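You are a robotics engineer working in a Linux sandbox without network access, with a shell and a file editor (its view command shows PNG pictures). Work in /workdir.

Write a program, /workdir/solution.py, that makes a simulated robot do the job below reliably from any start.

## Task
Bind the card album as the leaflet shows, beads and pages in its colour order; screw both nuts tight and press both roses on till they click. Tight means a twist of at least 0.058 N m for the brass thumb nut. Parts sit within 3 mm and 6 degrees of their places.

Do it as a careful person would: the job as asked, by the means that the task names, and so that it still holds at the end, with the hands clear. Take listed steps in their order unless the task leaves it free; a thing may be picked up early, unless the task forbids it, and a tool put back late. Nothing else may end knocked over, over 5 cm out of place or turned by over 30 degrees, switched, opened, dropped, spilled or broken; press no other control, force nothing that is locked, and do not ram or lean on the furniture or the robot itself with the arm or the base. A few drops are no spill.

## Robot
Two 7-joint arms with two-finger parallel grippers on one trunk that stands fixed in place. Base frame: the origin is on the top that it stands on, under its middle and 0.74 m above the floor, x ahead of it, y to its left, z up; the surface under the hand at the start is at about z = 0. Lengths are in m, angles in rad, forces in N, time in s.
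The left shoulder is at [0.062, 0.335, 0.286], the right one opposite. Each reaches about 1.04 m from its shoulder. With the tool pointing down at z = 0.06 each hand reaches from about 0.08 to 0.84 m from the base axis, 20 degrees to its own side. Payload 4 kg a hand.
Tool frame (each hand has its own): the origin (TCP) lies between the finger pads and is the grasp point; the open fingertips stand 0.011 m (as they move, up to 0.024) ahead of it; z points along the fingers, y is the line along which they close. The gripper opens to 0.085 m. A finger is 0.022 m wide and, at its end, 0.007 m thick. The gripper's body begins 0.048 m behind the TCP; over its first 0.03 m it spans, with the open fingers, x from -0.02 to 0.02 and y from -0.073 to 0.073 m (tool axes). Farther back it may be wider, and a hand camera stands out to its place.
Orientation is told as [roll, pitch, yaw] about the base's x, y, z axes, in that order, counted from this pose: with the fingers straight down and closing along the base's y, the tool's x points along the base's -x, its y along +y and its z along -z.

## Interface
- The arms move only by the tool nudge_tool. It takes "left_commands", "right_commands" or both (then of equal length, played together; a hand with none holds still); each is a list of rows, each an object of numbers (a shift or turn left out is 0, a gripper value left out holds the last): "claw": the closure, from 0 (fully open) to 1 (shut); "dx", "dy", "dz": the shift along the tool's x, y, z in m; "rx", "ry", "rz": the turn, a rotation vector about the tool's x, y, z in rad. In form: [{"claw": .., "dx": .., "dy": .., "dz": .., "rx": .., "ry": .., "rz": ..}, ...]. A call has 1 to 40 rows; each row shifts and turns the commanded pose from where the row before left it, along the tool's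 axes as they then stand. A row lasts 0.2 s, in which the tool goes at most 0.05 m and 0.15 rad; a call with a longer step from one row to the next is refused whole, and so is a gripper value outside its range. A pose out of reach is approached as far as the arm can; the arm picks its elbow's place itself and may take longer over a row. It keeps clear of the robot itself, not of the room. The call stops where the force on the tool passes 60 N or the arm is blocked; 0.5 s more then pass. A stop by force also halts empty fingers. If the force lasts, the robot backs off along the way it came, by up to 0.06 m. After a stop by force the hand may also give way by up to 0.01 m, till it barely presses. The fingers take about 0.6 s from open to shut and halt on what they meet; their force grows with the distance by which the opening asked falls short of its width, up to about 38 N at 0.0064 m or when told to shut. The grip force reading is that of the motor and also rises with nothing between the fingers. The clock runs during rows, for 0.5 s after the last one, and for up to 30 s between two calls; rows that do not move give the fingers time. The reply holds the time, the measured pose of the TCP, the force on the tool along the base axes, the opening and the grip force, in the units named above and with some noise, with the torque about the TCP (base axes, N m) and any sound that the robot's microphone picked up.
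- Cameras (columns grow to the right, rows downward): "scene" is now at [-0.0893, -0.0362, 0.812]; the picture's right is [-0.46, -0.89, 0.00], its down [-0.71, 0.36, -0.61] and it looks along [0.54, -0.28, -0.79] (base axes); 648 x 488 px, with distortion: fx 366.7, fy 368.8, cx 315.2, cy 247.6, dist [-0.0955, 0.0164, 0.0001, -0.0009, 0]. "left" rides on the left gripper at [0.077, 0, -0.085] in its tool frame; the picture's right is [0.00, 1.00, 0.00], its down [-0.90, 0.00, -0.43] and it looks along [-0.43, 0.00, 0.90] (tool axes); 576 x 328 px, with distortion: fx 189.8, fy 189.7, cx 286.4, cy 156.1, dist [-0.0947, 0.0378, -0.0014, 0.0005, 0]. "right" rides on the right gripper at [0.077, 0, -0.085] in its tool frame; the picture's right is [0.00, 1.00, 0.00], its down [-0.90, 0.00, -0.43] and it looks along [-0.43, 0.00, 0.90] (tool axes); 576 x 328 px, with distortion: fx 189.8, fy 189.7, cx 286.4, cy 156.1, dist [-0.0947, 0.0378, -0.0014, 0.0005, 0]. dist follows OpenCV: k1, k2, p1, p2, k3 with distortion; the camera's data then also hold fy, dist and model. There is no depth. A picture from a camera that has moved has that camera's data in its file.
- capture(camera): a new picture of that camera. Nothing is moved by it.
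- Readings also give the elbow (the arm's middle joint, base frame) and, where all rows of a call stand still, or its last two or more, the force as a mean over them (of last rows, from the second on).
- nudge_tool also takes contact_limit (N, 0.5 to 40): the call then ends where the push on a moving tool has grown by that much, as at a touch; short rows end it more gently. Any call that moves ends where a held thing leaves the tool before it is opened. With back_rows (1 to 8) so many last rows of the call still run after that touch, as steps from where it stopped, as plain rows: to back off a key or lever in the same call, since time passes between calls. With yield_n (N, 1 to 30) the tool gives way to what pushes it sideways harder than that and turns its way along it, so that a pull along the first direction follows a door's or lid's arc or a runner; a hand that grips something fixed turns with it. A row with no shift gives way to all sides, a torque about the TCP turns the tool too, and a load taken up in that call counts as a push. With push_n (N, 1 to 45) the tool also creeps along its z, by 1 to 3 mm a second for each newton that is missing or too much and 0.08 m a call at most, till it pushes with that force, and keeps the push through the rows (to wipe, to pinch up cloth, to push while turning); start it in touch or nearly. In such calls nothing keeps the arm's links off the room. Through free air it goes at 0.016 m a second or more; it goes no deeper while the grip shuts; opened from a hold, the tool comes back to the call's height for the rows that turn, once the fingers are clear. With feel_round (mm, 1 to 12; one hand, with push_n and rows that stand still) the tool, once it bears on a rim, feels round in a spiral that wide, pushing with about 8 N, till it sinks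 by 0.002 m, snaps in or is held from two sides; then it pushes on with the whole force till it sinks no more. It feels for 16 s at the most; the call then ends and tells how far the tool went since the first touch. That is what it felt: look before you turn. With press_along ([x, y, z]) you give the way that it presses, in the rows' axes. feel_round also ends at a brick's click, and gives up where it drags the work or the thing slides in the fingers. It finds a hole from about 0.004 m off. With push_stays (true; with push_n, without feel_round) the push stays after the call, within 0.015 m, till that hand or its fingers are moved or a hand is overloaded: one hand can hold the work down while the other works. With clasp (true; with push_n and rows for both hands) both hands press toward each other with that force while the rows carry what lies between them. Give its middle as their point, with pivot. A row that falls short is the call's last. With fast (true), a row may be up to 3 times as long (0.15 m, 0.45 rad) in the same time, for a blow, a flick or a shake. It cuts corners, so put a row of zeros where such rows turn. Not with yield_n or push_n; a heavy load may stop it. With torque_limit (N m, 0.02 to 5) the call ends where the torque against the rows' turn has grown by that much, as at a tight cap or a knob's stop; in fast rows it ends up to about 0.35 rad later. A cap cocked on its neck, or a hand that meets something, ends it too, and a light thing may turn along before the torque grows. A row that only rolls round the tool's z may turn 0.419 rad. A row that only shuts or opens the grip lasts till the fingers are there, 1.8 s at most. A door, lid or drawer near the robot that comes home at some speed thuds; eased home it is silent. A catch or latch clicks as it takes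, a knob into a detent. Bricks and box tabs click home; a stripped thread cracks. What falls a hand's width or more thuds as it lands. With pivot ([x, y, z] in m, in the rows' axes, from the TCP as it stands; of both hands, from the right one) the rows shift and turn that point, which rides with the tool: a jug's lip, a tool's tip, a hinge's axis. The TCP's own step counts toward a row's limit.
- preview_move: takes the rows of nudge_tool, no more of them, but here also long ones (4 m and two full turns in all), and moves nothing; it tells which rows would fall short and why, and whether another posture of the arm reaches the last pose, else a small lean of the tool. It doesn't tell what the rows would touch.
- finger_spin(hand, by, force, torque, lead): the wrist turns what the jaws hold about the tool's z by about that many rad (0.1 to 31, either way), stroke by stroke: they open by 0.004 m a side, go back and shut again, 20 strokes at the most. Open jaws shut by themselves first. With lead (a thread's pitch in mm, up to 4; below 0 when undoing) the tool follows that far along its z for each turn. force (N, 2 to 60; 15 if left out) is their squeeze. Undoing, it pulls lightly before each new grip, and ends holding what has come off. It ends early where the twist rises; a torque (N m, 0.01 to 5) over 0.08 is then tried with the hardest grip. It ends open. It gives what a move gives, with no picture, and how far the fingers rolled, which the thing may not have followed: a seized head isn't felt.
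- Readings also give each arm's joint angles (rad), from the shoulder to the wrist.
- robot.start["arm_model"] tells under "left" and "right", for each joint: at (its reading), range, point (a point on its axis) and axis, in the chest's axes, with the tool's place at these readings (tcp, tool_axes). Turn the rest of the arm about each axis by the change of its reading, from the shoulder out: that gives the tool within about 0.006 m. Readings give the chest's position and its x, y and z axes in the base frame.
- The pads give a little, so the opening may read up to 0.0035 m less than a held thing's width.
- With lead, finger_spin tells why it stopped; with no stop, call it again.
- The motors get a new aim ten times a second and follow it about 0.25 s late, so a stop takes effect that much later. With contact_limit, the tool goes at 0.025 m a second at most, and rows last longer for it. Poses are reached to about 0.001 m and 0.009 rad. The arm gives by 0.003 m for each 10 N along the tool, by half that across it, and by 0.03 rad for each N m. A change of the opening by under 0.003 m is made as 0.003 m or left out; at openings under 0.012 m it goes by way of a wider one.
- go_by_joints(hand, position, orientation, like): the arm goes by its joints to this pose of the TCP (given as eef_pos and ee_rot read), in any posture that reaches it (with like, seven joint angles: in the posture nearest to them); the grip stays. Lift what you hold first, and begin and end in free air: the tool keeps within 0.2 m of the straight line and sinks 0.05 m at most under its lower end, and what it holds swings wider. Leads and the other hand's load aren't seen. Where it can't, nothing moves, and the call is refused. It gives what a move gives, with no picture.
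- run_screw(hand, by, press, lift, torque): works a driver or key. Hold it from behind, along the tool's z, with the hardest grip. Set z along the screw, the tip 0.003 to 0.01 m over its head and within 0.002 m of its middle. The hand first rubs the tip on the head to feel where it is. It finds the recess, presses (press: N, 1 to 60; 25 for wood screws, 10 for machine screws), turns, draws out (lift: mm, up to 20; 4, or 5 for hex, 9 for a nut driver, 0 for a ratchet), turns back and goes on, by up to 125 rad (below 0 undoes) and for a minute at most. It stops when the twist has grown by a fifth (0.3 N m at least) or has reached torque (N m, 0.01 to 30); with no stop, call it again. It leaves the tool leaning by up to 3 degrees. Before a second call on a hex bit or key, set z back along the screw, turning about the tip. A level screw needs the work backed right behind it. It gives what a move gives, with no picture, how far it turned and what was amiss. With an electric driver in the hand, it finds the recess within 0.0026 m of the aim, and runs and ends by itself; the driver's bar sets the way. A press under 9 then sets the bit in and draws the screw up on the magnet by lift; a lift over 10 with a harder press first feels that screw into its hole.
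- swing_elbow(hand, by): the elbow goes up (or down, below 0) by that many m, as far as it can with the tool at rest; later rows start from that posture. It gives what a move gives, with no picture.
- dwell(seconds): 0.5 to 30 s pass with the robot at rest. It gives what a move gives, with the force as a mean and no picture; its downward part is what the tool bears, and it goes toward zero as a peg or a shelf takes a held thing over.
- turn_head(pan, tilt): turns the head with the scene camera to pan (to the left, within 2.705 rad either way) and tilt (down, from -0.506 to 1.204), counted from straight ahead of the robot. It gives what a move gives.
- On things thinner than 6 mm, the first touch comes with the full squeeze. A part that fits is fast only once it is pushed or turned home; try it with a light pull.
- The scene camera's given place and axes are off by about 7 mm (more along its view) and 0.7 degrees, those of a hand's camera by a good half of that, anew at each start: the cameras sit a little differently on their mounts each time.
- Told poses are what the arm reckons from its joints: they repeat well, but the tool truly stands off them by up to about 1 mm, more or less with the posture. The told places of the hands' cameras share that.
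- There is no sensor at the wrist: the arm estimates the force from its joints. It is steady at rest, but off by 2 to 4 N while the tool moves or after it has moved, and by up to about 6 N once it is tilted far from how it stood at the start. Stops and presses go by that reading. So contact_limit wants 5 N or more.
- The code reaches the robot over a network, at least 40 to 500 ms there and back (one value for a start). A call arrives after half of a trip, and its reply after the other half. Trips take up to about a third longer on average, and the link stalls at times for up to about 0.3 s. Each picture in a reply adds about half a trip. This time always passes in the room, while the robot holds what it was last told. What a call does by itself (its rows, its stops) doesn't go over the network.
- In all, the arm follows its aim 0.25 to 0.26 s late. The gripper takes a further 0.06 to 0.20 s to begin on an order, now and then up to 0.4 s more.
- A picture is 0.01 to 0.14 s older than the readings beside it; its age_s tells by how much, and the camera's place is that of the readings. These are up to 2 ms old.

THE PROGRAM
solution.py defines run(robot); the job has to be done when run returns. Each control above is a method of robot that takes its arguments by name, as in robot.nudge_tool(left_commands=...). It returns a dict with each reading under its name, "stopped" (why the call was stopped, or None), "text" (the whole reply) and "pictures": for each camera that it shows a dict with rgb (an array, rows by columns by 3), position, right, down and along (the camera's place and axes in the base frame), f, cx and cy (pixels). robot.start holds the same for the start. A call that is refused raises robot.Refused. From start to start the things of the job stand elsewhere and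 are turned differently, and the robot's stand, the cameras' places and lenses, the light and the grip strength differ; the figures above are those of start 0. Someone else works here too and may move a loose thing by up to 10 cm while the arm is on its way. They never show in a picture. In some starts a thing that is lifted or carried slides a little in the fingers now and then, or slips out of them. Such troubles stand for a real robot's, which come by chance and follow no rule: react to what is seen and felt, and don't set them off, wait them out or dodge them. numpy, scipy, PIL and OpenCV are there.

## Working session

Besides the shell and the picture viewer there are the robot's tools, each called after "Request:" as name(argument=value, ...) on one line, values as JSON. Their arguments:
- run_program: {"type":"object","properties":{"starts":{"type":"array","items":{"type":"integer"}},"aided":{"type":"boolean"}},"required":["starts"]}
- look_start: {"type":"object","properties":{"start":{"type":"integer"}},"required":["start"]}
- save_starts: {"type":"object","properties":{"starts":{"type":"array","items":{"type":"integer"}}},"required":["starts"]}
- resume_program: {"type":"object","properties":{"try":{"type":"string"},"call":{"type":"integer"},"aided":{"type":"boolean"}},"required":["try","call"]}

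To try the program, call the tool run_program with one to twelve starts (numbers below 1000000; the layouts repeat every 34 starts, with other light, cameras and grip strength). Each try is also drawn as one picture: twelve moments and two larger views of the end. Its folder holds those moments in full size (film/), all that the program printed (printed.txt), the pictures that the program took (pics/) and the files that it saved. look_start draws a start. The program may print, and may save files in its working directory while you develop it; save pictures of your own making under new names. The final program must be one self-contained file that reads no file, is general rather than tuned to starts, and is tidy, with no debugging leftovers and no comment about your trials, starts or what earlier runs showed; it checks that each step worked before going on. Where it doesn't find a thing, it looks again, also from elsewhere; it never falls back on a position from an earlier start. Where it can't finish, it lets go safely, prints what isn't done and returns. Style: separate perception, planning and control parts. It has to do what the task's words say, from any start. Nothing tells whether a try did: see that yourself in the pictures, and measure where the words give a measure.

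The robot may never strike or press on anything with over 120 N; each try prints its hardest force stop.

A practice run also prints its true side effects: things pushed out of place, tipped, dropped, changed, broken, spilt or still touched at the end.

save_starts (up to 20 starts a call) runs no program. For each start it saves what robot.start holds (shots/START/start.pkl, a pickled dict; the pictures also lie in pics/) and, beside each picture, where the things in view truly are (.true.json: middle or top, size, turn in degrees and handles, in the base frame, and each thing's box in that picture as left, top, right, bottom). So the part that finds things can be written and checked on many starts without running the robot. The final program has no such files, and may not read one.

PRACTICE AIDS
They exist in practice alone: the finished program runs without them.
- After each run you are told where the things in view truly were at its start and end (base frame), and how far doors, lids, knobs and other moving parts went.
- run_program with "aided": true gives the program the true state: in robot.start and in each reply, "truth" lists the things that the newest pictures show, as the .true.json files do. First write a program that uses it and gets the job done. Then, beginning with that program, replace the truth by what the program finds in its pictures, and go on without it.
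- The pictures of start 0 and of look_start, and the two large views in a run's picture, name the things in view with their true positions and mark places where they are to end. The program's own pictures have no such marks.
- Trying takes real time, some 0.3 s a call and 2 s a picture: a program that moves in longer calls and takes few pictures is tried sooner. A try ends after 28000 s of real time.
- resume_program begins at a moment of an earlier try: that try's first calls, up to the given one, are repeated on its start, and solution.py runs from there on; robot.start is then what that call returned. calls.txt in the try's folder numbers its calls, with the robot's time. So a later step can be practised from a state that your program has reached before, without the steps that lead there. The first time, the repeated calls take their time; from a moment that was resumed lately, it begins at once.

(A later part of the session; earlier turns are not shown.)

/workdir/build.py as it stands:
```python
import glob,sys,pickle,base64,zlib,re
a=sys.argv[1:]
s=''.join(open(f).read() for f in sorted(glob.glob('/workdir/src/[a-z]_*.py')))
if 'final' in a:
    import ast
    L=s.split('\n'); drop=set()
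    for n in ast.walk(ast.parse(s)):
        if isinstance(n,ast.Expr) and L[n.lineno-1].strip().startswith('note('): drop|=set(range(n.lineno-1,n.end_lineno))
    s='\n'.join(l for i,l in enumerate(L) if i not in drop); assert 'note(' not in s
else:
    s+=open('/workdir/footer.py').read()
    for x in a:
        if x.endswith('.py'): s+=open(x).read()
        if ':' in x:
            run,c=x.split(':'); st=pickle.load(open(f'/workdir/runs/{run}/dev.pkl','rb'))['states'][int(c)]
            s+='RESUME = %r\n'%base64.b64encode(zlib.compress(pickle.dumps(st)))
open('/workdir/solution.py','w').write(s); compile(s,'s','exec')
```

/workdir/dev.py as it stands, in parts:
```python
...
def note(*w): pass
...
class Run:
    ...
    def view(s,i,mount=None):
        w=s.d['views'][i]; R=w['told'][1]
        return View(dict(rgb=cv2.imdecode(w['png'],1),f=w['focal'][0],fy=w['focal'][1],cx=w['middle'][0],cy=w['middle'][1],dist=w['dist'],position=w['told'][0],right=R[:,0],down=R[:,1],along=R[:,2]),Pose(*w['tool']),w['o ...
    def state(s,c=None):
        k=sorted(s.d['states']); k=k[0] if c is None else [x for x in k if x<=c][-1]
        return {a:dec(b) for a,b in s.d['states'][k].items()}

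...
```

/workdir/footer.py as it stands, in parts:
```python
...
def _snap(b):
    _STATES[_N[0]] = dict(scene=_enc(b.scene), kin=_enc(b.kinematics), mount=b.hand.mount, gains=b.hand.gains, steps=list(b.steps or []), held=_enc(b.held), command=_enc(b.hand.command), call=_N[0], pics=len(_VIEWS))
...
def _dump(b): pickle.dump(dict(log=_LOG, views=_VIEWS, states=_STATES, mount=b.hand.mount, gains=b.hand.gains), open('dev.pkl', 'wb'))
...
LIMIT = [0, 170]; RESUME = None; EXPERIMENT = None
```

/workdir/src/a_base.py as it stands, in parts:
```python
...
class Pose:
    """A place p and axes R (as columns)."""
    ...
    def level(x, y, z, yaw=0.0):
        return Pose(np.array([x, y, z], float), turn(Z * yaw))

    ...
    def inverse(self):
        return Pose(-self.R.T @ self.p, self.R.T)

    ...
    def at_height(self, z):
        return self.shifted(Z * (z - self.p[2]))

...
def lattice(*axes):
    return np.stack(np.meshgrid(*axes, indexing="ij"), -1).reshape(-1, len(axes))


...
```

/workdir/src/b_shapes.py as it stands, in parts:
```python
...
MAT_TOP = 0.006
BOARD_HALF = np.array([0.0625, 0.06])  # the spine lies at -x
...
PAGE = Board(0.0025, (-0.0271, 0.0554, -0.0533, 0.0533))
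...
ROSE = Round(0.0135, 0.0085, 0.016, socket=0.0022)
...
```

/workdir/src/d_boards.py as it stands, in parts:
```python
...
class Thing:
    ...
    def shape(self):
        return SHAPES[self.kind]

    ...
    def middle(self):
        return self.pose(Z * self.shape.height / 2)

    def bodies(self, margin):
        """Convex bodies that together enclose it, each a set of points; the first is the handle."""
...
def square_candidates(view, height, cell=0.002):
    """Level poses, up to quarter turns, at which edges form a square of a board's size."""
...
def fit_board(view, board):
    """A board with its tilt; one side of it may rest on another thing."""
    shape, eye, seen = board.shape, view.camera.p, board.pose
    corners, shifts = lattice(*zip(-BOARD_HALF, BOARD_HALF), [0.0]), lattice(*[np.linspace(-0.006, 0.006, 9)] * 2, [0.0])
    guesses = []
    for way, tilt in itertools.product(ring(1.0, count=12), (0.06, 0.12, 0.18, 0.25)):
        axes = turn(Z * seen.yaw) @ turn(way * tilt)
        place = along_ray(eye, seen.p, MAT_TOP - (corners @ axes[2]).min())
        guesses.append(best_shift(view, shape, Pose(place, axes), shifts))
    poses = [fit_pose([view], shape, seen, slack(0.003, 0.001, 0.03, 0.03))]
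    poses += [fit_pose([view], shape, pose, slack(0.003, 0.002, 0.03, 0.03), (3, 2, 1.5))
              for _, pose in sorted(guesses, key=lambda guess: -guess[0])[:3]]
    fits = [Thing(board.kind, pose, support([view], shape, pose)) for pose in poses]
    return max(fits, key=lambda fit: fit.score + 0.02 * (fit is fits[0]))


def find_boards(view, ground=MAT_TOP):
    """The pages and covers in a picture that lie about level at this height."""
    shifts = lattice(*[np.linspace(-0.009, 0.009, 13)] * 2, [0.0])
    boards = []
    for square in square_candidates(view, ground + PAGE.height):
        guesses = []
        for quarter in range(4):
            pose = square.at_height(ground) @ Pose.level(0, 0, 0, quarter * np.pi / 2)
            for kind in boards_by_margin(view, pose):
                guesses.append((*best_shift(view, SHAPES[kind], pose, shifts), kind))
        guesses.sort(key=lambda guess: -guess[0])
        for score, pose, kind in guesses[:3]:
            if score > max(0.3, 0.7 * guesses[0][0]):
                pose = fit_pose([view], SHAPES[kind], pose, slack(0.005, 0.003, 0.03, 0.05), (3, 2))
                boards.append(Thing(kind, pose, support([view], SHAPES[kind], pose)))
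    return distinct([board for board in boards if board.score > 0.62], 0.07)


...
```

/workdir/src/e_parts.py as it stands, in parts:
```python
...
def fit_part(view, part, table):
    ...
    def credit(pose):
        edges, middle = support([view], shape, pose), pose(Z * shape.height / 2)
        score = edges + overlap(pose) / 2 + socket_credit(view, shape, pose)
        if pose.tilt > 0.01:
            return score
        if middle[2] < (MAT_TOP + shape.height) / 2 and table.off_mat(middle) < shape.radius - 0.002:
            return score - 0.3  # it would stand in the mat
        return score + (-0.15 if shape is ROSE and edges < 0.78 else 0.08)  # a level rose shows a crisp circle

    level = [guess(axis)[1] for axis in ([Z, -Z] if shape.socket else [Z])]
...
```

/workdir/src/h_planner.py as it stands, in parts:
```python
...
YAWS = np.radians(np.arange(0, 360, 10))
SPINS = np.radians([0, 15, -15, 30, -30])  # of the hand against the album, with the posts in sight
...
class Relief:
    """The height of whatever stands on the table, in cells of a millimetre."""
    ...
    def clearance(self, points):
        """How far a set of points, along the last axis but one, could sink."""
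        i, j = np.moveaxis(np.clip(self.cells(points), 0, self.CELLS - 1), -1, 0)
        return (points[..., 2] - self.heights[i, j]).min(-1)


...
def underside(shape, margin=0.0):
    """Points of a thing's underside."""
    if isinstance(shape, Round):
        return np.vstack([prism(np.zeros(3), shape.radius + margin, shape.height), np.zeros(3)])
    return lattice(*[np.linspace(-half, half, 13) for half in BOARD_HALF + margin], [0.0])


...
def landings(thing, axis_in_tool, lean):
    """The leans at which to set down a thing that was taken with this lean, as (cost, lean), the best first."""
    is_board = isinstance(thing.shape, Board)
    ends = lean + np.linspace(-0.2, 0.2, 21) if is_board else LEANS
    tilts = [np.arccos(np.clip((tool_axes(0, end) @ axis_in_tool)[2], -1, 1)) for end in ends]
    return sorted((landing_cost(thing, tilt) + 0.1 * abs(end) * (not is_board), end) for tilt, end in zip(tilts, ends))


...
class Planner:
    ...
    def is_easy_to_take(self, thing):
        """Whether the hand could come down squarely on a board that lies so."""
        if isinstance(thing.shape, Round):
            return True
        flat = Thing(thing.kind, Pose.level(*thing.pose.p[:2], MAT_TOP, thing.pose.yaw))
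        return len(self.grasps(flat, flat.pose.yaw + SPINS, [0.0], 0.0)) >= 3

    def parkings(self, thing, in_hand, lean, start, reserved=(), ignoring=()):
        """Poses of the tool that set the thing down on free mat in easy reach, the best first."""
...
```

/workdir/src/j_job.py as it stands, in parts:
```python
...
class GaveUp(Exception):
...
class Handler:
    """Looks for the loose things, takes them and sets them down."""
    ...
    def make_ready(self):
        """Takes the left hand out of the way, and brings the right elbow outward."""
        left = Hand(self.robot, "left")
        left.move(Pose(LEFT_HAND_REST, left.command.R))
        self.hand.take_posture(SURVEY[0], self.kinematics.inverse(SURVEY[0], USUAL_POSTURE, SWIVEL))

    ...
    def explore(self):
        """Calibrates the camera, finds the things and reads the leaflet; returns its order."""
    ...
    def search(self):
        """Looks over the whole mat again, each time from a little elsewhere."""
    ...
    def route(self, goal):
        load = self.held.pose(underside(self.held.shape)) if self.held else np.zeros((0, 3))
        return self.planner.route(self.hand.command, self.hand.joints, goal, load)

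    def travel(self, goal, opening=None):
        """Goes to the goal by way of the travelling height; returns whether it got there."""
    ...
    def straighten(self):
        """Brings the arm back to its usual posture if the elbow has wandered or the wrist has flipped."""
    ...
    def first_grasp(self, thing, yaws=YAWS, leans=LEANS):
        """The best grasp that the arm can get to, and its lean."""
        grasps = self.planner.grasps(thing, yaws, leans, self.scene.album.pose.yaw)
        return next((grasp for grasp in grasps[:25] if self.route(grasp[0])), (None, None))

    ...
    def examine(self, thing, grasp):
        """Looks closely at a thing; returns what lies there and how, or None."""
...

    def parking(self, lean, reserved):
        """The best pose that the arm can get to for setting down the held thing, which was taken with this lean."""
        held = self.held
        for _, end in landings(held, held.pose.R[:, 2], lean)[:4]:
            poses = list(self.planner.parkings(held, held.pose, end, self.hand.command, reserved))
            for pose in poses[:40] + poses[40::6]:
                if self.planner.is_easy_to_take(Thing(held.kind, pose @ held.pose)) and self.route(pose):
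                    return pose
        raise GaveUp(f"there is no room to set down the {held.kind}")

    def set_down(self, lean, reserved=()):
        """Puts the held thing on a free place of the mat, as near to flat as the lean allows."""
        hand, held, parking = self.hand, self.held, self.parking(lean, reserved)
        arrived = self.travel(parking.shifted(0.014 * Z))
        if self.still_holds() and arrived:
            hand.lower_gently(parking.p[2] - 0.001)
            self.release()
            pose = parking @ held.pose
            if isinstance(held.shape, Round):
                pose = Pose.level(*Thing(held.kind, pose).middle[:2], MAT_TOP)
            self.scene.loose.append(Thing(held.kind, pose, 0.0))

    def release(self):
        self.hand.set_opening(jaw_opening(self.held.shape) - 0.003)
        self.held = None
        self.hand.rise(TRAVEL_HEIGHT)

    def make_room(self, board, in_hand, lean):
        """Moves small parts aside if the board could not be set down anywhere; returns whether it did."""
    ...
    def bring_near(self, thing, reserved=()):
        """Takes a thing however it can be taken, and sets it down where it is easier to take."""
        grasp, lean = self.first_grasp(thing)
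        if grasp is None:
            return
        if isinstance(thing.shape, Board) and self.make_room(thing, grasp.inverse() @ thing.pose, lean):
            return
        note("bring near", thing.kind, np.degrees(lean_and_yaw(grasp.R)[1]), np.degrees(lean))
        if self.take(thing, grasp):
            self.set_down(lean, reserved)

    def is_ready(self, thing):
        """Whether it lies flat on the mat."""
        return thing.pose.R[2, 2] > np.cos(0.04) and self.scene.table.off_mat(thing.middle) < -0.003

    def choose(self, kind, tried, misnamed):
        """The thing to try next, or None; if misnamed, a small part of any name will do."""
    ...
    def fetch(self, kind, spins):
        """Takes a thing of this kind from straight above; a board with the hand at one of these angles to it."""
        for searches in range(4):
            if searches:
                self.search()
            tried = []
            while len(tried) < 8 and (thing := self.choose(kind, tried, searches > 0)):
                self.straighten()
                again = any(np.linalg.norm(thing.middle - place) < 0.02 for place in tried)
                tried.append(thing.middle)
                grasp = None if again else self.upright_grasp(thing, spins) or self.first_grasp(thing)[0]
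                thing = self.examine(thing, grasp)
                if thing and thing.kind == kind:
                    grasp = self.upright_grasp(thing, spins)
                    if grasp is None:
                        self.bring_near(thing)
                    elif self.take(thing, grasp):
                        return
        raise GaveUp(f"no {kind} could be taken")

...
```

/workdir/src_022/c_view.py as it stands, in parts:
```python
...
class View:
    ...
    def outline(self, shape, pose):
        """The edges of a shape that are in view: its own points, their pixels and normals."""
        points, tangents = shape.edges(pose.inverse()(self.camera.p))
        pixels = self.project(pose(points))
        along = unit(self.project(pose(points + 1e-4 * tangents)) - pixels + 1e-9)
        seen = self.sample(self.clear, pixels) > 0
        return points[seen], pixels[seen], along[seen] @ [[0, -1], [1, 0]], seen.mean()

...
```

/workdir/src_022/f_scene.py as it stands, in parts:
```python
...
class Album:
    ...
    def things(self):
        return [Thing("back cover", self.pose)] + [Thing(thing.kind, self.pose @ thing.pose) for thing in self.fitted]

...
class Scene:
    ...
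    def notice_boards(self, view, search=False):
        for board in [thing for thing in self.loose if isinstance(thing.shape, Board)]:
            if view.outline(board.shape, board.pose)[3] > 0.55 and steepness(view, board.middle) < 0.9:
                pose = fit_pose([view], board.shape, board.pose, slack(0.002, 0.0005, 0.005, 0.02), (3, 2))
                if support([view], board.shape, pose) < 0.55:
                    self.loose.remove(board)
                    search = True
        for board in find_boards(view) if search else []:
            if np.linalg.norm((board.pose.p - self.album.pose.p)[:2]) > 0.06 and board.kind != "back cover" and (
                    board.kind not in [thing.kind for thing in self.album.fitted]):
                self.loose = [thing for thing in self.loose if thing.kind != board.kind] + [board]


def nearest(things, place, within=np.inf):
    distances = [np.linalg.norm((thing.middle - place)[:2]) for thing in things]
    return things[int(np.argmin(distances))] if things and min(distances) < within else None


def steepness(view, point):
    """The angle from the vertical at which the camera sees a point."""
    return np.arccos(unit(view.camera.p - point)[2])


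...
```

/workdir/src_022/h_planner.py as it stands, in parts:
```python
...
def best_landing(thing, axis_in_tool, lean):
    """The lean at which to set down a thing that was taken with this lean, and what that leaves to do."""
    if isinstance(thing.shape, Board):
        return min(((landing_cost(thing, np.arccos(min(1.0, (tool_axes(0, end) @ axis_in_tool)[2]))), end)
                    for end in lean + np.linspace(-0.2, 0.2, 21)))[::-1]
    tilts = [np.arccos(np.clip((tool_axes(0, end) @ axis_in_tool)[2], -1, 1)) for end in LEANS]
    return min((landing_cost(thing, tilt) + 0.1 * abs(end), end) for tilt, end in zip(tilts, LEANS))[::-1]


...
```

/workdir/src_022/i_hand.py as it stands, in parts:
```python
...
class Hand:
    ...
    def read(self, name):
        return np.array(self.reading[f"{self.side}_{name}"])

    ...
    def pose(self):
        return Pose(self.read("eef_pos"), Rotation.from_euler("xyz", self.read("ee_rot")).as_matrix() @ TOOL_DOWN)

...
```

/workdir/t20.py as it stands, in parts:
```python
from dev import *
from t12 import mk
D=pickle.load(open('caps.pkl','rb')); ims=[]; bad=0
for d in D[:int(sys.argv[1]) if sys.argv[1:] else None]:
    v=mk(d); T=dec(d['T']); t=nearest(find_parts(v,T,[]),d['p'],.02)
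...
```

```bash
cd /workdir; cat > t23.py <<'E'
from dev import *
import dev
r=Run('023_start500'); print(sorted(r.d['states']))
for t in r.state(234)['scene'].loose: print(t.kind,t.middle,round(t.score,2))
for i in range(40,68):
    v=r.view(i); c=np.array([.7163,-.137,.02])
    if v.outline(PAGE,Pose(c))[3]<.3: continue
    out=[]
    for sq in square_candidates(v,MAT_TOP+PAGE.height):
        if np.linalg.norm((sq.p-c)[:2])<.04: out.append(sq.p)
    B=[b for b in find_boards(v) if b.kind=='blue page']
    print(i,round(v.outline(PAGE,Pose(c))[3],2),round(steepness(v,c),2),out,[(b.pose.p,round(b.score,2)) for b in B])
E
python t23.py
```

```text
[20, 47, 116, 151, 234, 277, 303, 419]
white bead [ 0.7645 -0.3635  0.011 ] 4.37
white bead [ 0.6784 -0.3414  0.011 ] 4.81
rose [ 0.6345 -0.1783  0.014 ] 3.52
rose [ 0.6333 -0.159   0.014 ] 3.53
rose [ 0.6319 -0.131   0.014 ] 3.51
rose [ 0.5087 -0.0208  0.014 ] 4.27
purple page [ 0.8357 -0.2747  0.0071] 0.91
green page [ 0.8487 -0.0953  0.0076] 0.87
pink bead [ 0.8529 -0.3606  0.011 ] 2.98
yellow page [ 0.2843 -0.1147  0.0065] 0.9
front cover [ 0.5599 -0.3107  0.0057] 0.89
rose [ 0.6656 -0.2771  0.014 ] 3.84
pink bead [ 0.7303 -0.244   0.011 ] 3.86
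pink bead [ 0.6195 -0.0444  0.011 ] 4.5
white bead [ 0.7565 -0.1026  0.011 ] 4.13
white bead [ 0.7573 -0.1354  0.011 ] 4.13
rose [ 0.3135 -0.3693  0.014 ] 4.21
pink bead [ 0.3845 -0.0527  0.011 ] 3.34
pink bead [ 0.3746 -0.3128  0.011 ] 4.41
white bead [ 0.4484 -0.1586  0.011 ] 3.7
pink bead [ 0.3803 -0.3665  0.011 ] 4.03
white bead [ 0.4559 -0.2526  0.011 ] 3.89
42 0.65 0.8 [array([ 0.724 , -0.128 ,  0.0085])] [(array([ 0.7215, -0.1339,  0.0125]), np.float64(0.83))]
43 1.0 0.63 [array([ 0.722 , -0.134 ,  0.0085]), array([ 0.744 , -0.164 ,  0.0085])] [(array([ 0.7269, -0.137 ,  0.0041]), np.float64(0.71))]
44 0.54 0.55 [array([ 0.7161, -0.136 ,  0.0085])] [(array([ 0.7149, -0.136 ,  0.0105]), np.float64(0.78))]
45 1.0 0.42 [array([ 0.7136, -0.122 ,  0.0085]), array([ 0.7316, -0.156 ,  0.0085])] []
49 0.93 0.75 [array([ 0.726 , -0.132 ,  0.0085]), array([ 0.746 , -0.162 ,  0.0085])] [(array([ 0.7247, -0.1351,  0.0094]), np.float64(0.77))]
50 1.0 0.68 [array([ 0.724 , -0.14  ,  0.0085])] [(array([ 0.7288, -0.1404,  0.0052]), np.float64(0.73))]
51 0.65 0.47 [array([ 0.7188, -0.138 ,  0.0085])] [(array([ 0.7144, -0.1375,  0.0103]), np.float64(0.82))]
52 1.0 0.2 [array([ 0.7147, -0.128 ,  0.0085]), array([ 0.7327, -0.16  ,  0.0085])] [(array([ 0.7115, -0.1331,  0.0043]), np.float64(0.65))]
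54 1.0 0.49 [array([ 0.7194, -0.138 ,  0.0085]), array([ 0.7434, -0.166 ,  0.0085])] [(array([ 0.7174, -0.1388,  0.0108]), np.float64(0.78))]
55 0.76 0.78 [array([ 0.7168, -0.132 ,  0.0085])] []
56 1.0 0.19 [array([ 0.6993, -0.12  ,  0.0085]), array([ 0.7053, -0.156 ,  0.0085])] [(array([ 0.6976, -0.122 ,  0.0076]), np.float64(0.66))]
57 0.67 0.72 [array([ 0.7014, -0.116 ,  0.0085]), array([ 0.7134, -0.152 ,  0.0085])] []
58 1.0 0.18 [array([ 0.6921, -0.118 ,  0.0085]), array([ 0.6821, -0.156 ,  0.0085])] [(array([ 0.6901, -0.1215,  0.0076]), np.float64(0.72))]
59 0.6 0.76 [array([ 0.698 , -0.116 ,  0.0085]), array([ 0.702 , -0.154 ,  0.0085])] []
62 1.0 0.75 [array([ 0.7   , -0.118 ,  0.0085]), array([ 0.702 , -0.154 ,  0.0085])] [(array([ 0.7043, -0.1213,  0.008 ]), np.float64(0.65))]
63 1.0 0.7 [array([ 0.694 , -0.124 ,  0.0085]), array([ 0.7   , -0.158 ,  0.0085])] [(array([ 0.6972, -0.1249,  0.0109]), np.float64(0.7))]
64 0.79 0.45 [array([ 0.6837, -0.124 ,  0.0085])] [(array([ 0.6841, -0.1257,  0.0102]), np.float64(0.88))]
65 1.0 0.16 [array([ 0.6904, -0.118 ,  0.0085]), array([ 0.6924, -0.156 ,  0.0085])] [(array([ 0.689 , -0.1214,  0.0066]), np.float64(0.82))]
67 1.0 0.4 [array([ 0.6955, -0.12  ,  0.0085]), array([ 0.6915, -0.156 ,  0.0085])] []
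```

View /workdir/o.png

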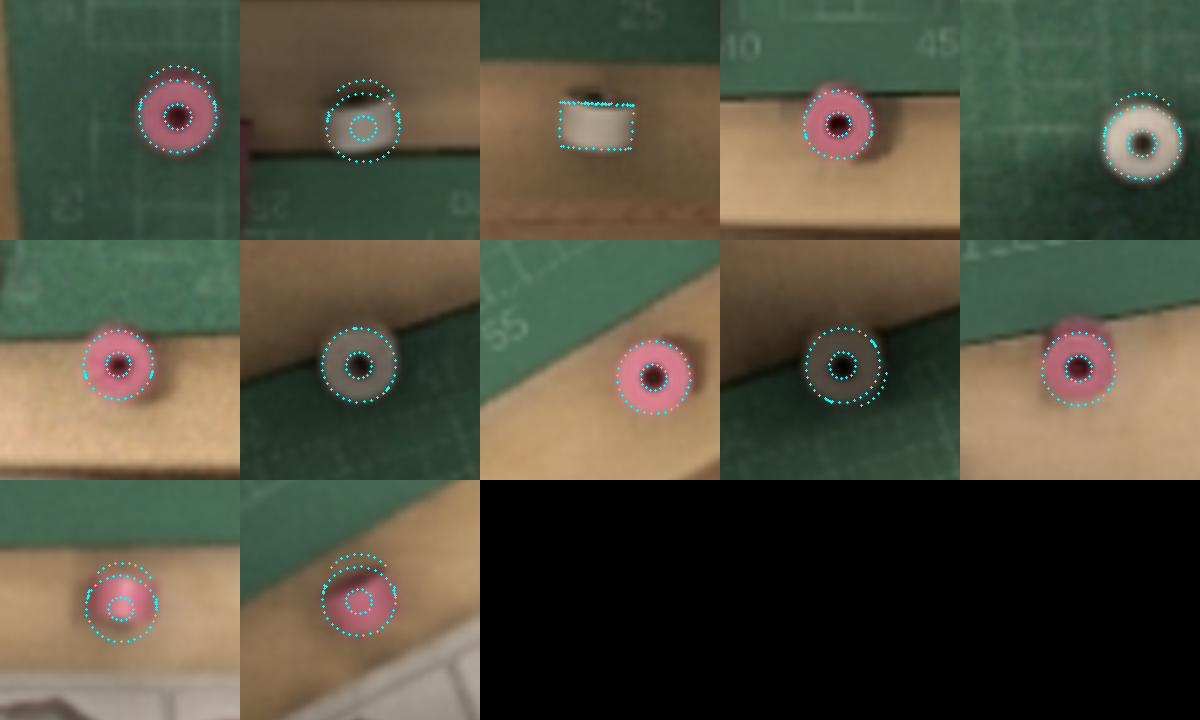

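```bash
cd /workdir; python t20.py >/dev/null; cp o.png o1.png; grep -n "p65 \|p76 " runs/020_start428/notes.txt | cut -c1-140; grep -n "p116 \|p117 " runs/022_start492/notes.txt | cut -c1-140
```

```text
134:c254 p65 t461 examined rose [ 0.4511 -0.3663  0.006 ] 0.000 0.503
135:c254 p65 t461 search
139:c276 p76 t505 examined rose [ 0.4513 -0.3667  0.006 ] 0.000 0.434
281:c532 p116 t1239 examined rose [ 0.8237 -0.3828  0.006 ] 0.000 0.747
282:c532 p116 t1239 bring near rose -140.000 20.000
283:c535 p117 t1252 hover [ 0.7978 -0.3303  0.0012] 0.774 1.000
284:c537 p117 t1256 gripped 0.026 [-10.28   0.    24.29] [-10.28   0.23  24.29]
```

View /workdir/o1.png

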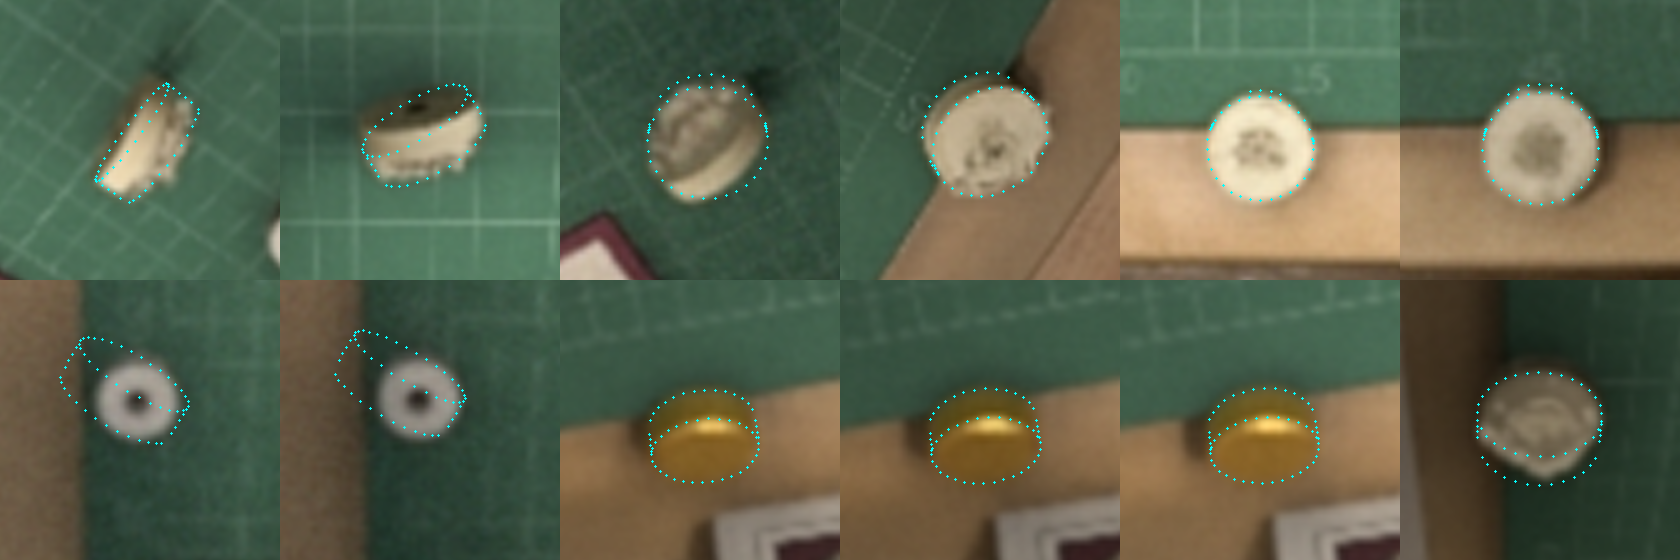

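```bash
cd /workdir; python - <<'E'
p='src/e_parts.py'; s=open(p).read()
s=s.replace('''        return score + (-0.15 if shape is ROSE and edges < 0.78 else 0.08)  # a level rose shows a crisp circle
''','''        if shape is ROSE and edges < 0.72 and steepness(view, middle) < 0.55:
            return score - 0.15  # from above, a level rose shows a crisp circle
        return score + 0.08
''')
open(p,'w').write(s)
p='src/d_boards.py'; s=open(p).read()
s=s.replace('''def find_boards(view, ground=MAT_TOP):
    """The pages and covers in a picture that lie about level at this height."""''','''def find_boards(view, ground=MAT_TOP, least=0.62):
    """The pages and covers in a picture that lie about level at this height, with a score of at least so much."""''').replace("if board.score > 0.62], 0.07)","if board.score > least], 0.07)")
s=s.replace('''    corners, shifts = lattice(*zip(-BOARD_HALF, BOARD_HALF), [0.0]), lattice(*[np.linspace(-0.006, 0.006, 9)] * 2, [0.0])
''','''    corners = lattice(*zip(-BOARD_HALF, BOARD_HALF), [0.0])
    shifts = lattice(*[np.linspace(-0.009, 0.009, 13)] * 2, [0.0])
''')
open(p,'w').write(s)
p='src/f_scene.py'; s=open(p).read()
s=s.replace('''        for board in find_boards(view) if search else []:
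            if np.linalg.norm((board.pose.p - self.album.pose.p)[:2]) > 0.06 and board.kind != "back cover" and (
                    board.kind not in [thing.kind for thing in self.album.fitted]):
                self.loose = [thing for thing in self.loose if thing.kind != board.kind] + [board]
''','''        bound = [thing.kind for thing in self.album.things()]
        for board in find_boards(view, least=0.4) if search else []:
            if np.linalg.norm((board.pose.p - self.album.pose.p)[:2]) > 0.06 and board.kind not in bound:
                fit = fit_board(view, board)
                if board.score > 0.62 or fit.score > 0.75:
                    self.loose = [thing for thing in self.loose if thing.kind != fit.kind] + [fit]
''')
open(p,'w').write(s)
E
python t20.py | awk '$0 !~ /err (0|10|11|12|13|14) /'
cat > t23.py <<'E'
from dev import *
import dev
for name,rng in (('023_start500',range(40,68)),('023_start477',range(35,43)),('022_start480',range(43,72,2)),('022_start484',range(0,60,4))):
  r=Run(name)
  for i in rng:
    v=r.view(i); out=[]
    for b in find_boards(v,least=.4):
        if b.score<.8 or b.kind=='blue page' and '023' in name:
            f=fit_board(v,b); out.append(f"{b.kind} {f.pose.p.round(3)} {b.score:.2f}->{f.score:.2f} t{np.degrees(f.pose.tilt):.0f}")
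    if out: print(name[4:],i,'; '.join(out),flush=True)
E
python t23.py
```

```text
023_start500 22 rose [ 0.2 -1.   0.1] err 171 [ 0.1  2.  -0.7] 0.54 0.0
023_start500 34 rose [-0.2  1.   0.1] err 159 [ 1.2 -4.6  0.1] 0.5 0.0
023_start477 26 rose [-0.2  1.   0.1] err 84 [ 1.5 -2.6 -5.5] 0.75 0.0
023_start477 29 rose [-0.2  1.   0.1] err 84 [-0.  -3.4 -5.5] 0.69 0.0
019_start345 116 rose [0. 0. 1.] err 21 [ 1.4 -1.7  2.6] 0.85 0.0
019_start358 159 rose [0. 0. 1.] err 22 [ 0.1 -2.6  2.6] 0.93 0.0
019_start361 118 rose [0. 0. 1.] err 27 [ 0.1 -2.7  4.4] 0.93 0.0
020_start428 65 rose [0. 0. 1.] err 90 [-6.5 -5.6  6.5] 0.42 0.0
020_start428 76 rose [0. 0. 1.] err 88 [-7.6 -6.2  6.7] 0.41 0.0
020_start439 101 nut [0. 0. 1.] err 34 [-0.   3.7 -1.7] 0.6 0.0
020_start439 116 nut [0. 0. 1.] err 34 [-0.   3.6 -1.6] 0.62 0.0
020_start439 147 nut [0. 0. 1.] err 34 [ 0.1  3.6 -1.6] 0.65 0.0
bad 12 185
start500 42 blue page [ 0.716 -0.136  0.02 ] 0.83->0.92 t9
start500 43 blue page [ 0.717 -0.136  0.02 ] 0.71->0.94 t9
start500 44 blue page [ 0.716 -0.136  0.018] 0.78->0.95 t9
start500 45 blue page [ 0.716 -0.137  0.02 ] 0.55->0.95 t9
start500 48 front cover [ 0.561 -0.31   0.005] 0.79->0.80 t0
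start500 49 blue page [ 0.718 -0.136  0.018] 0.77->0.88 t8
start500 50 blue page [ 0.717 -0.137  0.02 ] 0.73->0.91 t9; back cover [ 0.56  -0.223  0.007] 0.53->0.53 t2
start500 51 blue page [ 0.716 -0.137  0.017] 0.82->0.93 t9
start500 52 blue page [ 0.716 -0.137  0.02 ] 0.65->0.94 t9
start500 54 blue page [ 0.716 -0.137  0.02 ] 0.78->0.92 t9
start500 55 blue page [ 0.715 -0.137  0.02 ] 0.48->0.90 t9
start500 56 blue page [ 0.697 -0.128  0.017] 0.66->0.91 t11
start500 57 blue page [ 0.701 -0.124  0.012] 0.50->0.61 t5
start500 58 blue page [ 0.69  -0.126  0.017] 0.72->0.92 t10
start500 59 blue page [ 0.694 -0.126  0.016] 0.49->0.65 t6
start500 61 front cover [ 0.561 -0.31   0.005] 0.80->0.80 t0; blue page [ 0.682 -0.118  0.007] 0.49->0.49 t1
start500 62 blue page [ 0.69  -0.125  0.016] 0.65->0.88 t9
start500 63 blue page [ 0.69  -0.125  0.016] 0.70->0.94 t10
start500 64 blue page [ 0.69  -0.125  0.017] 0.88->0.92 t9
start500 65 blue page [ 0.69  -0.125  0.016] 0.82->0.93 t10
start500 67 green page [ 0.848 -0.095  0.007] 0.79->0.79 t0; blue page [ 0.69  -0.125  0.016] 0.59->0.95 t10
start477 35 front cover [ 0.56  -0.311  0.006] 0.77->0.77 t0
start477 37 blue page [ 0.75  -0.316  0.012] 0.72->0.85 t6
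start477 39 blue page [ 0.748 -0.315  0.015] 0.66->0.88 t6
start477 40 blue page [ 0.748 -0.315  0.015] 0.65->0.88 t6
start477 42 purple page [ 0.902 -0.282  0.005] 0.79->0.79 t0; front cover [ 0.559 -0.311  0.005] 0.78->0.77 t0; blue page [ 0.747 -0.315  0.015] 0.67->0.89 t6
start480 43 green page [ 0.555 -0.148  0.016] 0.65->0.71 t6; blue page [ 0.266 -0.322  0.007] 0.42->0.42 t4
start480 45 green page [ 0.554 -0.147  0.019] 0.66->0.87 t1
start480 49 blue page [ 0.355 -0.287  0.014] 0.72->0.90 t7; green page [ 0.554 -0.147  0.02 ] 0.62->0.85 t1; blue page [ 0.268 -0.235  0.006] 0.50->0.50 t2
start480 51 blue page [ 0.356 -0.286  0.013] 0.66->0.93 t7; blue page [ 0.266 -0.284  0.006] 0.57->0.56 t1
start480 53 blue page [ 0.355 -0.286  0.014] 0.60->0.92 t7; blue page [ 0.266 -0.283  0.006] 0.57->0.57 t1
start480 55 green page [ 0.56  -0.147  0.015] 0.72->0.78 t2
start480 57 green page [ 0.554 -0.147  0.02 ] 0.66->0.88 t1
start480 59 green page [ 0.552 -0.147  0.019] 0.70->0.81 t3; green page [ 0.379 -0.287  0.017] 0.67->0.71 t10
start480 61 front cover [ 0.547 -0.337  0.005] 0.79->0.79 t0
start480 63 blue page [ 0.355 -0.286  0.013] 0.79->0.93 t7; front cover [ 0.547 -0.336  0.006] 0.79->0.79 t1; green page [ 0.561 -0.144  0.015] 0.67->0.78 t3
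start480 65 front cover [ 0.547 -0.337  0.005] 0.74->0.74 t0; green page [ 0.563 -0.146  0.014] 0.68->0.71 t4
start480 67 green page [ 0.554 -0.147  0.02 ] 0.66->0.86 t1
start480 71 blue page [ 0.355 -0.287  0.014] 0.77->0.90 t7; green page [ 0.554 -0.147  0.019] 0.65->0.86 t1; blue page [ 0.268 -0.284  0.007] 0.49->0.48 t3
start484 0 front cover [ 0.557 -0.293  0.005] 0.76->0.76 t0
start484 20 back cover [ 0.475 -0.154  0.009] 0.47->0.52 t3
start484 24 front cover [ 0.556 -0.293  0.006] 0.74->0.74 t0
start484 28 green page [ 0.56  -0.149  0.02 ] 0.61->0.85 t1
start484 32 green page [ 0.561 -0.149  0.02 ] 0.57->0.79 t3
start484 40 back cover [ 0.552 -0.286  0.02 ] 0.47->0.50 t10; blue page [ 0.601 -0.174  0.018] 0.46->0.50 t5
start484 52 yellow page [ 0.195 -0.117  0.006] 0.58->0.58 t0
start484 56 back cover [ 0.552 -0.289  0.02 ] 0.47->0.50 t11
```

```bash
cd /workdir; python - <<'E'
p='src/j_job.py'; s=open(p).read()
a=s.index('    def parking(self'); b=s.index('    def set_down')
s=s[:a]+'''    def parking(self, lean, reserved):
        """Where to set down the held thing, which was taken with this lean; off the reserved places if it can be."""
        held = self.held
        ends = [end for _, end in landings(held, held.pose.R[:, 2], lean)[:4]]
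        for kept, end in itertools.product([reserved, ()] if reserved else [()], ends):
            poses = list(self.planner.parkings(held, held.pose, end, self.hand.command, kept))
            for pose in poses[:40] + poses[40::6]:
                if self.planner.is_easy_to_take(Thing(held.kind, pose @ held.pose)) and self.route(pose):
                    return pose
        raise GaveUp(f"there is no room to set down the {held.kind}")

'''+s[b:]
s=s.replace('''        if isinstance(thing.shape, Board) and self.make_room(thing, grasp.inverse() @ thing.pose, lean):
            return
''','''        if isinstance(thing.shape, Board):
            if self.make_room(thing, grasp.inverse() @ thing.pose, lean):
                return
            if thing.pose.p[2] > MAT_TOP + 0.004:
                reserved = [thing]  # something is hidden under it
''')
s=s.replace("for searches in range(4):","for searches in range(6):")
open(p,'w').write(s)
E
cat > exp14.py <<'E'
LIMIT[1]=2500
_lc=landing_cost
def _upset(b,steps):
    global landing_cost
    t=b.choose('nut',[],False); t=b.examine(t,b.first_grasp(t)[0])
    if not b.is_ready(t) or t.middle[1]>-.08:
        b.bring_near(t); t=b.scene.loose[-1]; t=b.examine(t,b.first_grasp(t)[0])
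    b.scene.loose=[o for o in b.scene.loose if o.kind!='nut' or o is t]
    landing_cost=lambda thing,tilt:_lc(thing,np.pi-tilt)
    try:
        for k in range(steps):
            b.straighten(); b.bring_near(t); t=b.scene.loose[-1]; t=b.examine(t,None); note('UPSET',k,t.kind,t.pose.R[:,2])
            if k==0:
                for j in range(2):
                    t=b.examine(t,None); note('AGAIN',t.kind,t.pose.R[:,2])
    finally: landing_cost=_lc
    place=t.middle; choose=b.choose
    b.choose=lambda kind,tried,mis: (lambda o: o if o is not None and sum(np.linalg.norm(o.middle-p)<.02 for p in tried)<2 else None)(nearest([o for o in b.scene.loose if o.kind=='nut'],place,.12))
    try: b.fetch('nut',SPINS); note('FETCHED',b.held.pose.R[:,2]); b.set_down(0.0); b.examine(b.scene.loose[-1],None)
    finally: del b.choose
_ex=Handler.examine
def _spyex(self,*a):
    t=_ex(self,*a); note('   axis',t and t.pose.R[:,2]); return t
Handler.examine=_spyex
def _page_on(b,off):
    al=b.scene.album
    b.fetch('yellow page',SPINS); held=b.held
    parts=[t for t in b.scene.loose if isinstance(t.shape,Round) and b.is_ready(t)]
    for r in sorted(parts,key=lambda t:(t.kind!='rose',np.linalg.norm(t.middle[:2]-[.5,-.25]))):
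        for yaw in YAWS[::3]:
            board=Pose.level(*r.middle[:2],MAT_TOP+r.shape.height+.001,yaw)@Pose(-np.array(off))
            others=[o for o in b.scene.loose+al.things() if o is not r]
            rel=Relief(b.scene,[x for o in others for x in o.bodies(.003)])
            if rel.clearance(board.at_height(MAT_TOP+.001)(underside(PAGE)))>0 and b.route(board@held.pose.inverse()):
                b.travel(board@held.pose.inverse()); b.release(); note('LAID',r.kind,board.p,yaw); b.search()
                note('LOOSE',[(t.kind,t.middle,round(np.degrees(t.pose.tilt))) for t in b.scene.loose if t.kind=='yellow page']); return
    note('no place'); b.set_down(0.0)
def EXPERIMENT(b):
    b.make_ready(); b.explore(); b.straighten(); _snap(b)
    for job in (lambda:_upset(b,2),lambda:_page_on(b,[.014,-.004,0]),lambda:(b.fetch('yellow page',SPINS),note('GOT'),b.set_down(0.0))):
        try: job()
        except Exception: note(traceback.format_exc())
        _snap(b); _dump(b)
E
python build.py exp14.py
```

```text
(no output)
```

Request:
run_program(starts=[500,438,482], aided=true)

```text
start 500: the program ran to its end; ended at 254 s after 120 calls; force stops 0; side effects: none; picture: runs/024_start500/film.png
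truly, at the start (base frame, m): album back cover middle [0.56, -0.15, 0.044], turned 0.0 degrees; spacer bead middle [0.62, -0.046, 0.011], turned 98.0 degrees; spacer bead middle [0.852, -0.361, 0.011], turned -13.0 degrees; album page middle [0.848, -0.096, 0.012], turned -143.0 degrees; spacer bead middle [0.764, -0.364, 0.011], turned -178.0 degrees; spacer bead middle [0.447, -0.16, 0.011], turned -36.0 degrees; album page middle [0.197, -0.322, 0.011], turned 9.0 degrees; spacer bead middle [0.384, -0.055, 0.011], turned -43.0 degrees; spacer bead middle [0.73, -0.244, 0.011], turned 155.0 degrees; album page middle [0.285, -0.115, 0.012], turned 1.0 degrees; spacer bead middle [0.455, -0.253, 0.011], turned -6.0 degrees; spacer bead middle [0.676, -0.36, 0.011], turned -63.0 degrees; album page middle [0.835, -0.275, 0.012], turned -2.0 degrees; spacer bead middle [0.374, -0.313, 0.011], turned -96.0 degrees; spacer bead middle [0.38, -0.367, 0.011], turned 101.0 degrees; album front cover middle [0.56, -0.31, 0.013], turned 1.0 degrees
truly, at the end (base frame, m): album back cover middle [0.56, -0.15, 0.044], turned 0.0 degrees; spacer bead middle [0.62, -0.046, 0.011], turned 98.0 degrees; spacer bead middle [0.852, -0.361, 0.011], turned -13.0 degrees; album page middle [0.848, -0.096, 0.012], turned -143.0 degrees; spacer bead middle [0.764, -0.364, 0.011], turned -178.0 degrees; spacer bead middle [0.447, -0.16, 0.011], turned -36.0 degrees; album page middle [0.197, -0.322, 0.011], turned 9.0 degrees; spacer bead middle [0.384, -0.055, 0.011], turned -43.0 degrees; spacer bead middle [0.73, -0.244, 0.011], turned 155.0 degrees; album page middle [0.367, -0.185, 0.012], turned 0.0 degrees; spacer bead middle [0.455, -0.253, 0.011], turned -6.0 degrees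; spacer bead middle [0.676, -0.36, 0.011], turned -63.0 degrees; album page middle [0.835, -0.275, 0.012], turned -2.0 degrees; spacer bead middle [0.374, -0.313, 0.011], turned -96.0 degrees; spacer bead middle [0.38, -0.367, 0.011], turned 101.0 degrees; album front cover middle [0.56, -0.31, 0.013], turned 1.0 degrees

start 438: the program ran to its end; ended at 265 s after 123 calls; force stops 0; side effects: none; picture: runs/024_start438/film.png
truly, at the start (base frame, m): album back cover middle [0.56, -0.15, 0.044], turned 0.0 degrees; spacer bead middle [0.486, -0.053, 0.011], turned -7.0 degrees; spacer bead middle [0.71, -0.254, 0.011], turned -159.0 degrees; album page middle [0.835, -0.115, 0.012], turned 2.0 degrees; spacer bead middle [0.446, -0.292, 0.011], turned 83.0 degrees; spacer bead middle [0.651, -0.194, 0.011], turned 126.0 degrees; album page middle [0.285, -0.275, 0.012], turned -3.0 degrees; spacer bead middle [0.39, -0.1, 0.011], turned 0.0 degrees; spacer bead middle [0.72, -0.181, 0.011], turned 17.0 degrees; album page middle [0.285, -0.115, 0.012], turned 1.0 degrees; spacer bead middle [0.473, -0.362, 0.011], turned 33.0 degrees; spacer bead middle [0.422, -0.352, 0.011], turned 95.0 degrees; album page middle [0.904, -0.278, 0.012], turned 70.0 degrees; spacer bead middle [0.39, -0.16, 0.011], turned 0.0 degrees; spacer bead middle [0.376, -0.385, 0.009], turned 107.0 degrees; album front cover middle [0.583, -0.319, 0.013], turned 162.0 degrees
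truly, at the end (base frame, m): album back cover middle [0.56, -0.15, 0.044], turned 0.0 degrees; spacer bead middle [0.486, -0.053, 0.011], turned -7.0 degrees; spacer bead middle [0.71, -0.254, 0.011], turned -159.0 degrees; album page middle [0.835, -0.115, 0.012], turned 2.0 degrees; spacer bead middle [0.446, -0.292, 0.011], turned 83.0 degrees; spacer bead middle [0.651, -0.194, 0.011], turned 126.0 degrees; album page middle [0.285, -0.275, 0.012], turned -3.0 degrees; spacer bead middle [0.39, -0.1, 0.011], turned 0.0 degrees; spacer bead middle [0.72, -0.181, 0.011], turned 17.0 degrees; album page middle [0.298, -0.103, 0.012], turned 160.0 degrees; spacer bead middle [0.473, -0.362, 0.011], turned 33.0 degrees; spacer bead middle [0.422, -0.352, 0.011], turned 95.0 degrees; album page middle [0.904, -0.278, 0.012], turned 70.0 degrees; spacer bead middle [0.39, -0.16, 0.011], turned 0.0 degrees; spacer bead middle [0.376, -0.385, 0.009], turned 107.0 degrees; album front cover middle [0.583, -0.319, 0.013], turned 162.0 degrees

start 482: the program ran to its end; ended at 335 s after 161 calls; force stops 0; side effects: none; picture: runs/024_start482/film.png
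truly, at the start (base frame, m): album back cover middle [0.56, -0.15, 0.044], turned 0.0 degrees; spacer bead middle [0.649, -0.096, 0.011], turned -122.0 degrees; spacer bead middle [0.8, -0.375, 0.011], turned 144.0 degrees; album page middle [0.887, -0.062, 0.012], turned 117.0 degrees; spacer bead middle [0.748, -0.291, 0.011], turned 161.0 degrees; spacer bead middle [0.4, -0.318, 0.011], turned -3.0 degrees; album page middle [0.232, -0.277, 0.012], turned -37.0 degrees; spacer bead middle [0.704, -0.011, 0.005], turned -89.0 degrees; album page middle [0.287, -0.087, 0.012], turned 157.0 degrees; spacer bead middle [0.389, -0.247, 0.011], turned -56.0 degrees; spacer bead middle [0.652, -0.193, 0.011], turned -38.0 degrees; album page middle [0.835, -0.241, 0.012], turned -91.0 degrees; spacer bead middle [0.628, -0.345, 0.011], turned 49.0 degrees; spacer bead middle [0.428, -0.204, 0.011], turned -6.0 degrees; album front cover middle [0.505, -0.326, 0.013], turned -173.0 degrees; brass thumb nut middle [0.732, -0.098, 0.013], turned -96.0 degrees
truly, at the end (base frame, m): album back cover middle [0.56, -0.15, 0.044], turned 0.0 degrees; spacer bead middle [0.649, -0.096, 0.011], turned -122.0 degrees; spacer bead middle [0.8, -0.375, 0.011], turned 144.0 degrees; album page middle [0.887, -0.062, 0.012], turned 117.0 degrees; spacer bead middle [0.748, -0.291, 0.011], turned 161.0 degrees; spacer bead middle [0.4, -0.318, 0.011], turned -3.0 degrees; album page middle [0.232, -0.277, 0.012], turned -37.0 degrees; spacer bead middle [0.704, -0.011, 0.005], turned -89.0 degrees; album page middle [0.428, -0.126, 0.012], turned 180.0 degrees; spacer bead middle [0.389, -0.247, 0.011], turned -56.0 degrees; spacer bead middle [0.655, -0.198, 0.011], turned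 -37.0 degrees; album page middle [0.835, -0.241, 0.012], turned -91.0 degrees; spacer bead middle [0.628, -0.345, 0.011], turned 49.0 degrees; spacer bead middle [0.428, -0.204, 0.011], turned -6.0 degrees; album front cover middle [0.505, -0.326, 0.013], turned -173.0 degrees; brass thumb nut middle [0.732, -0.098, 0.013], turned -96.0 degrees
```

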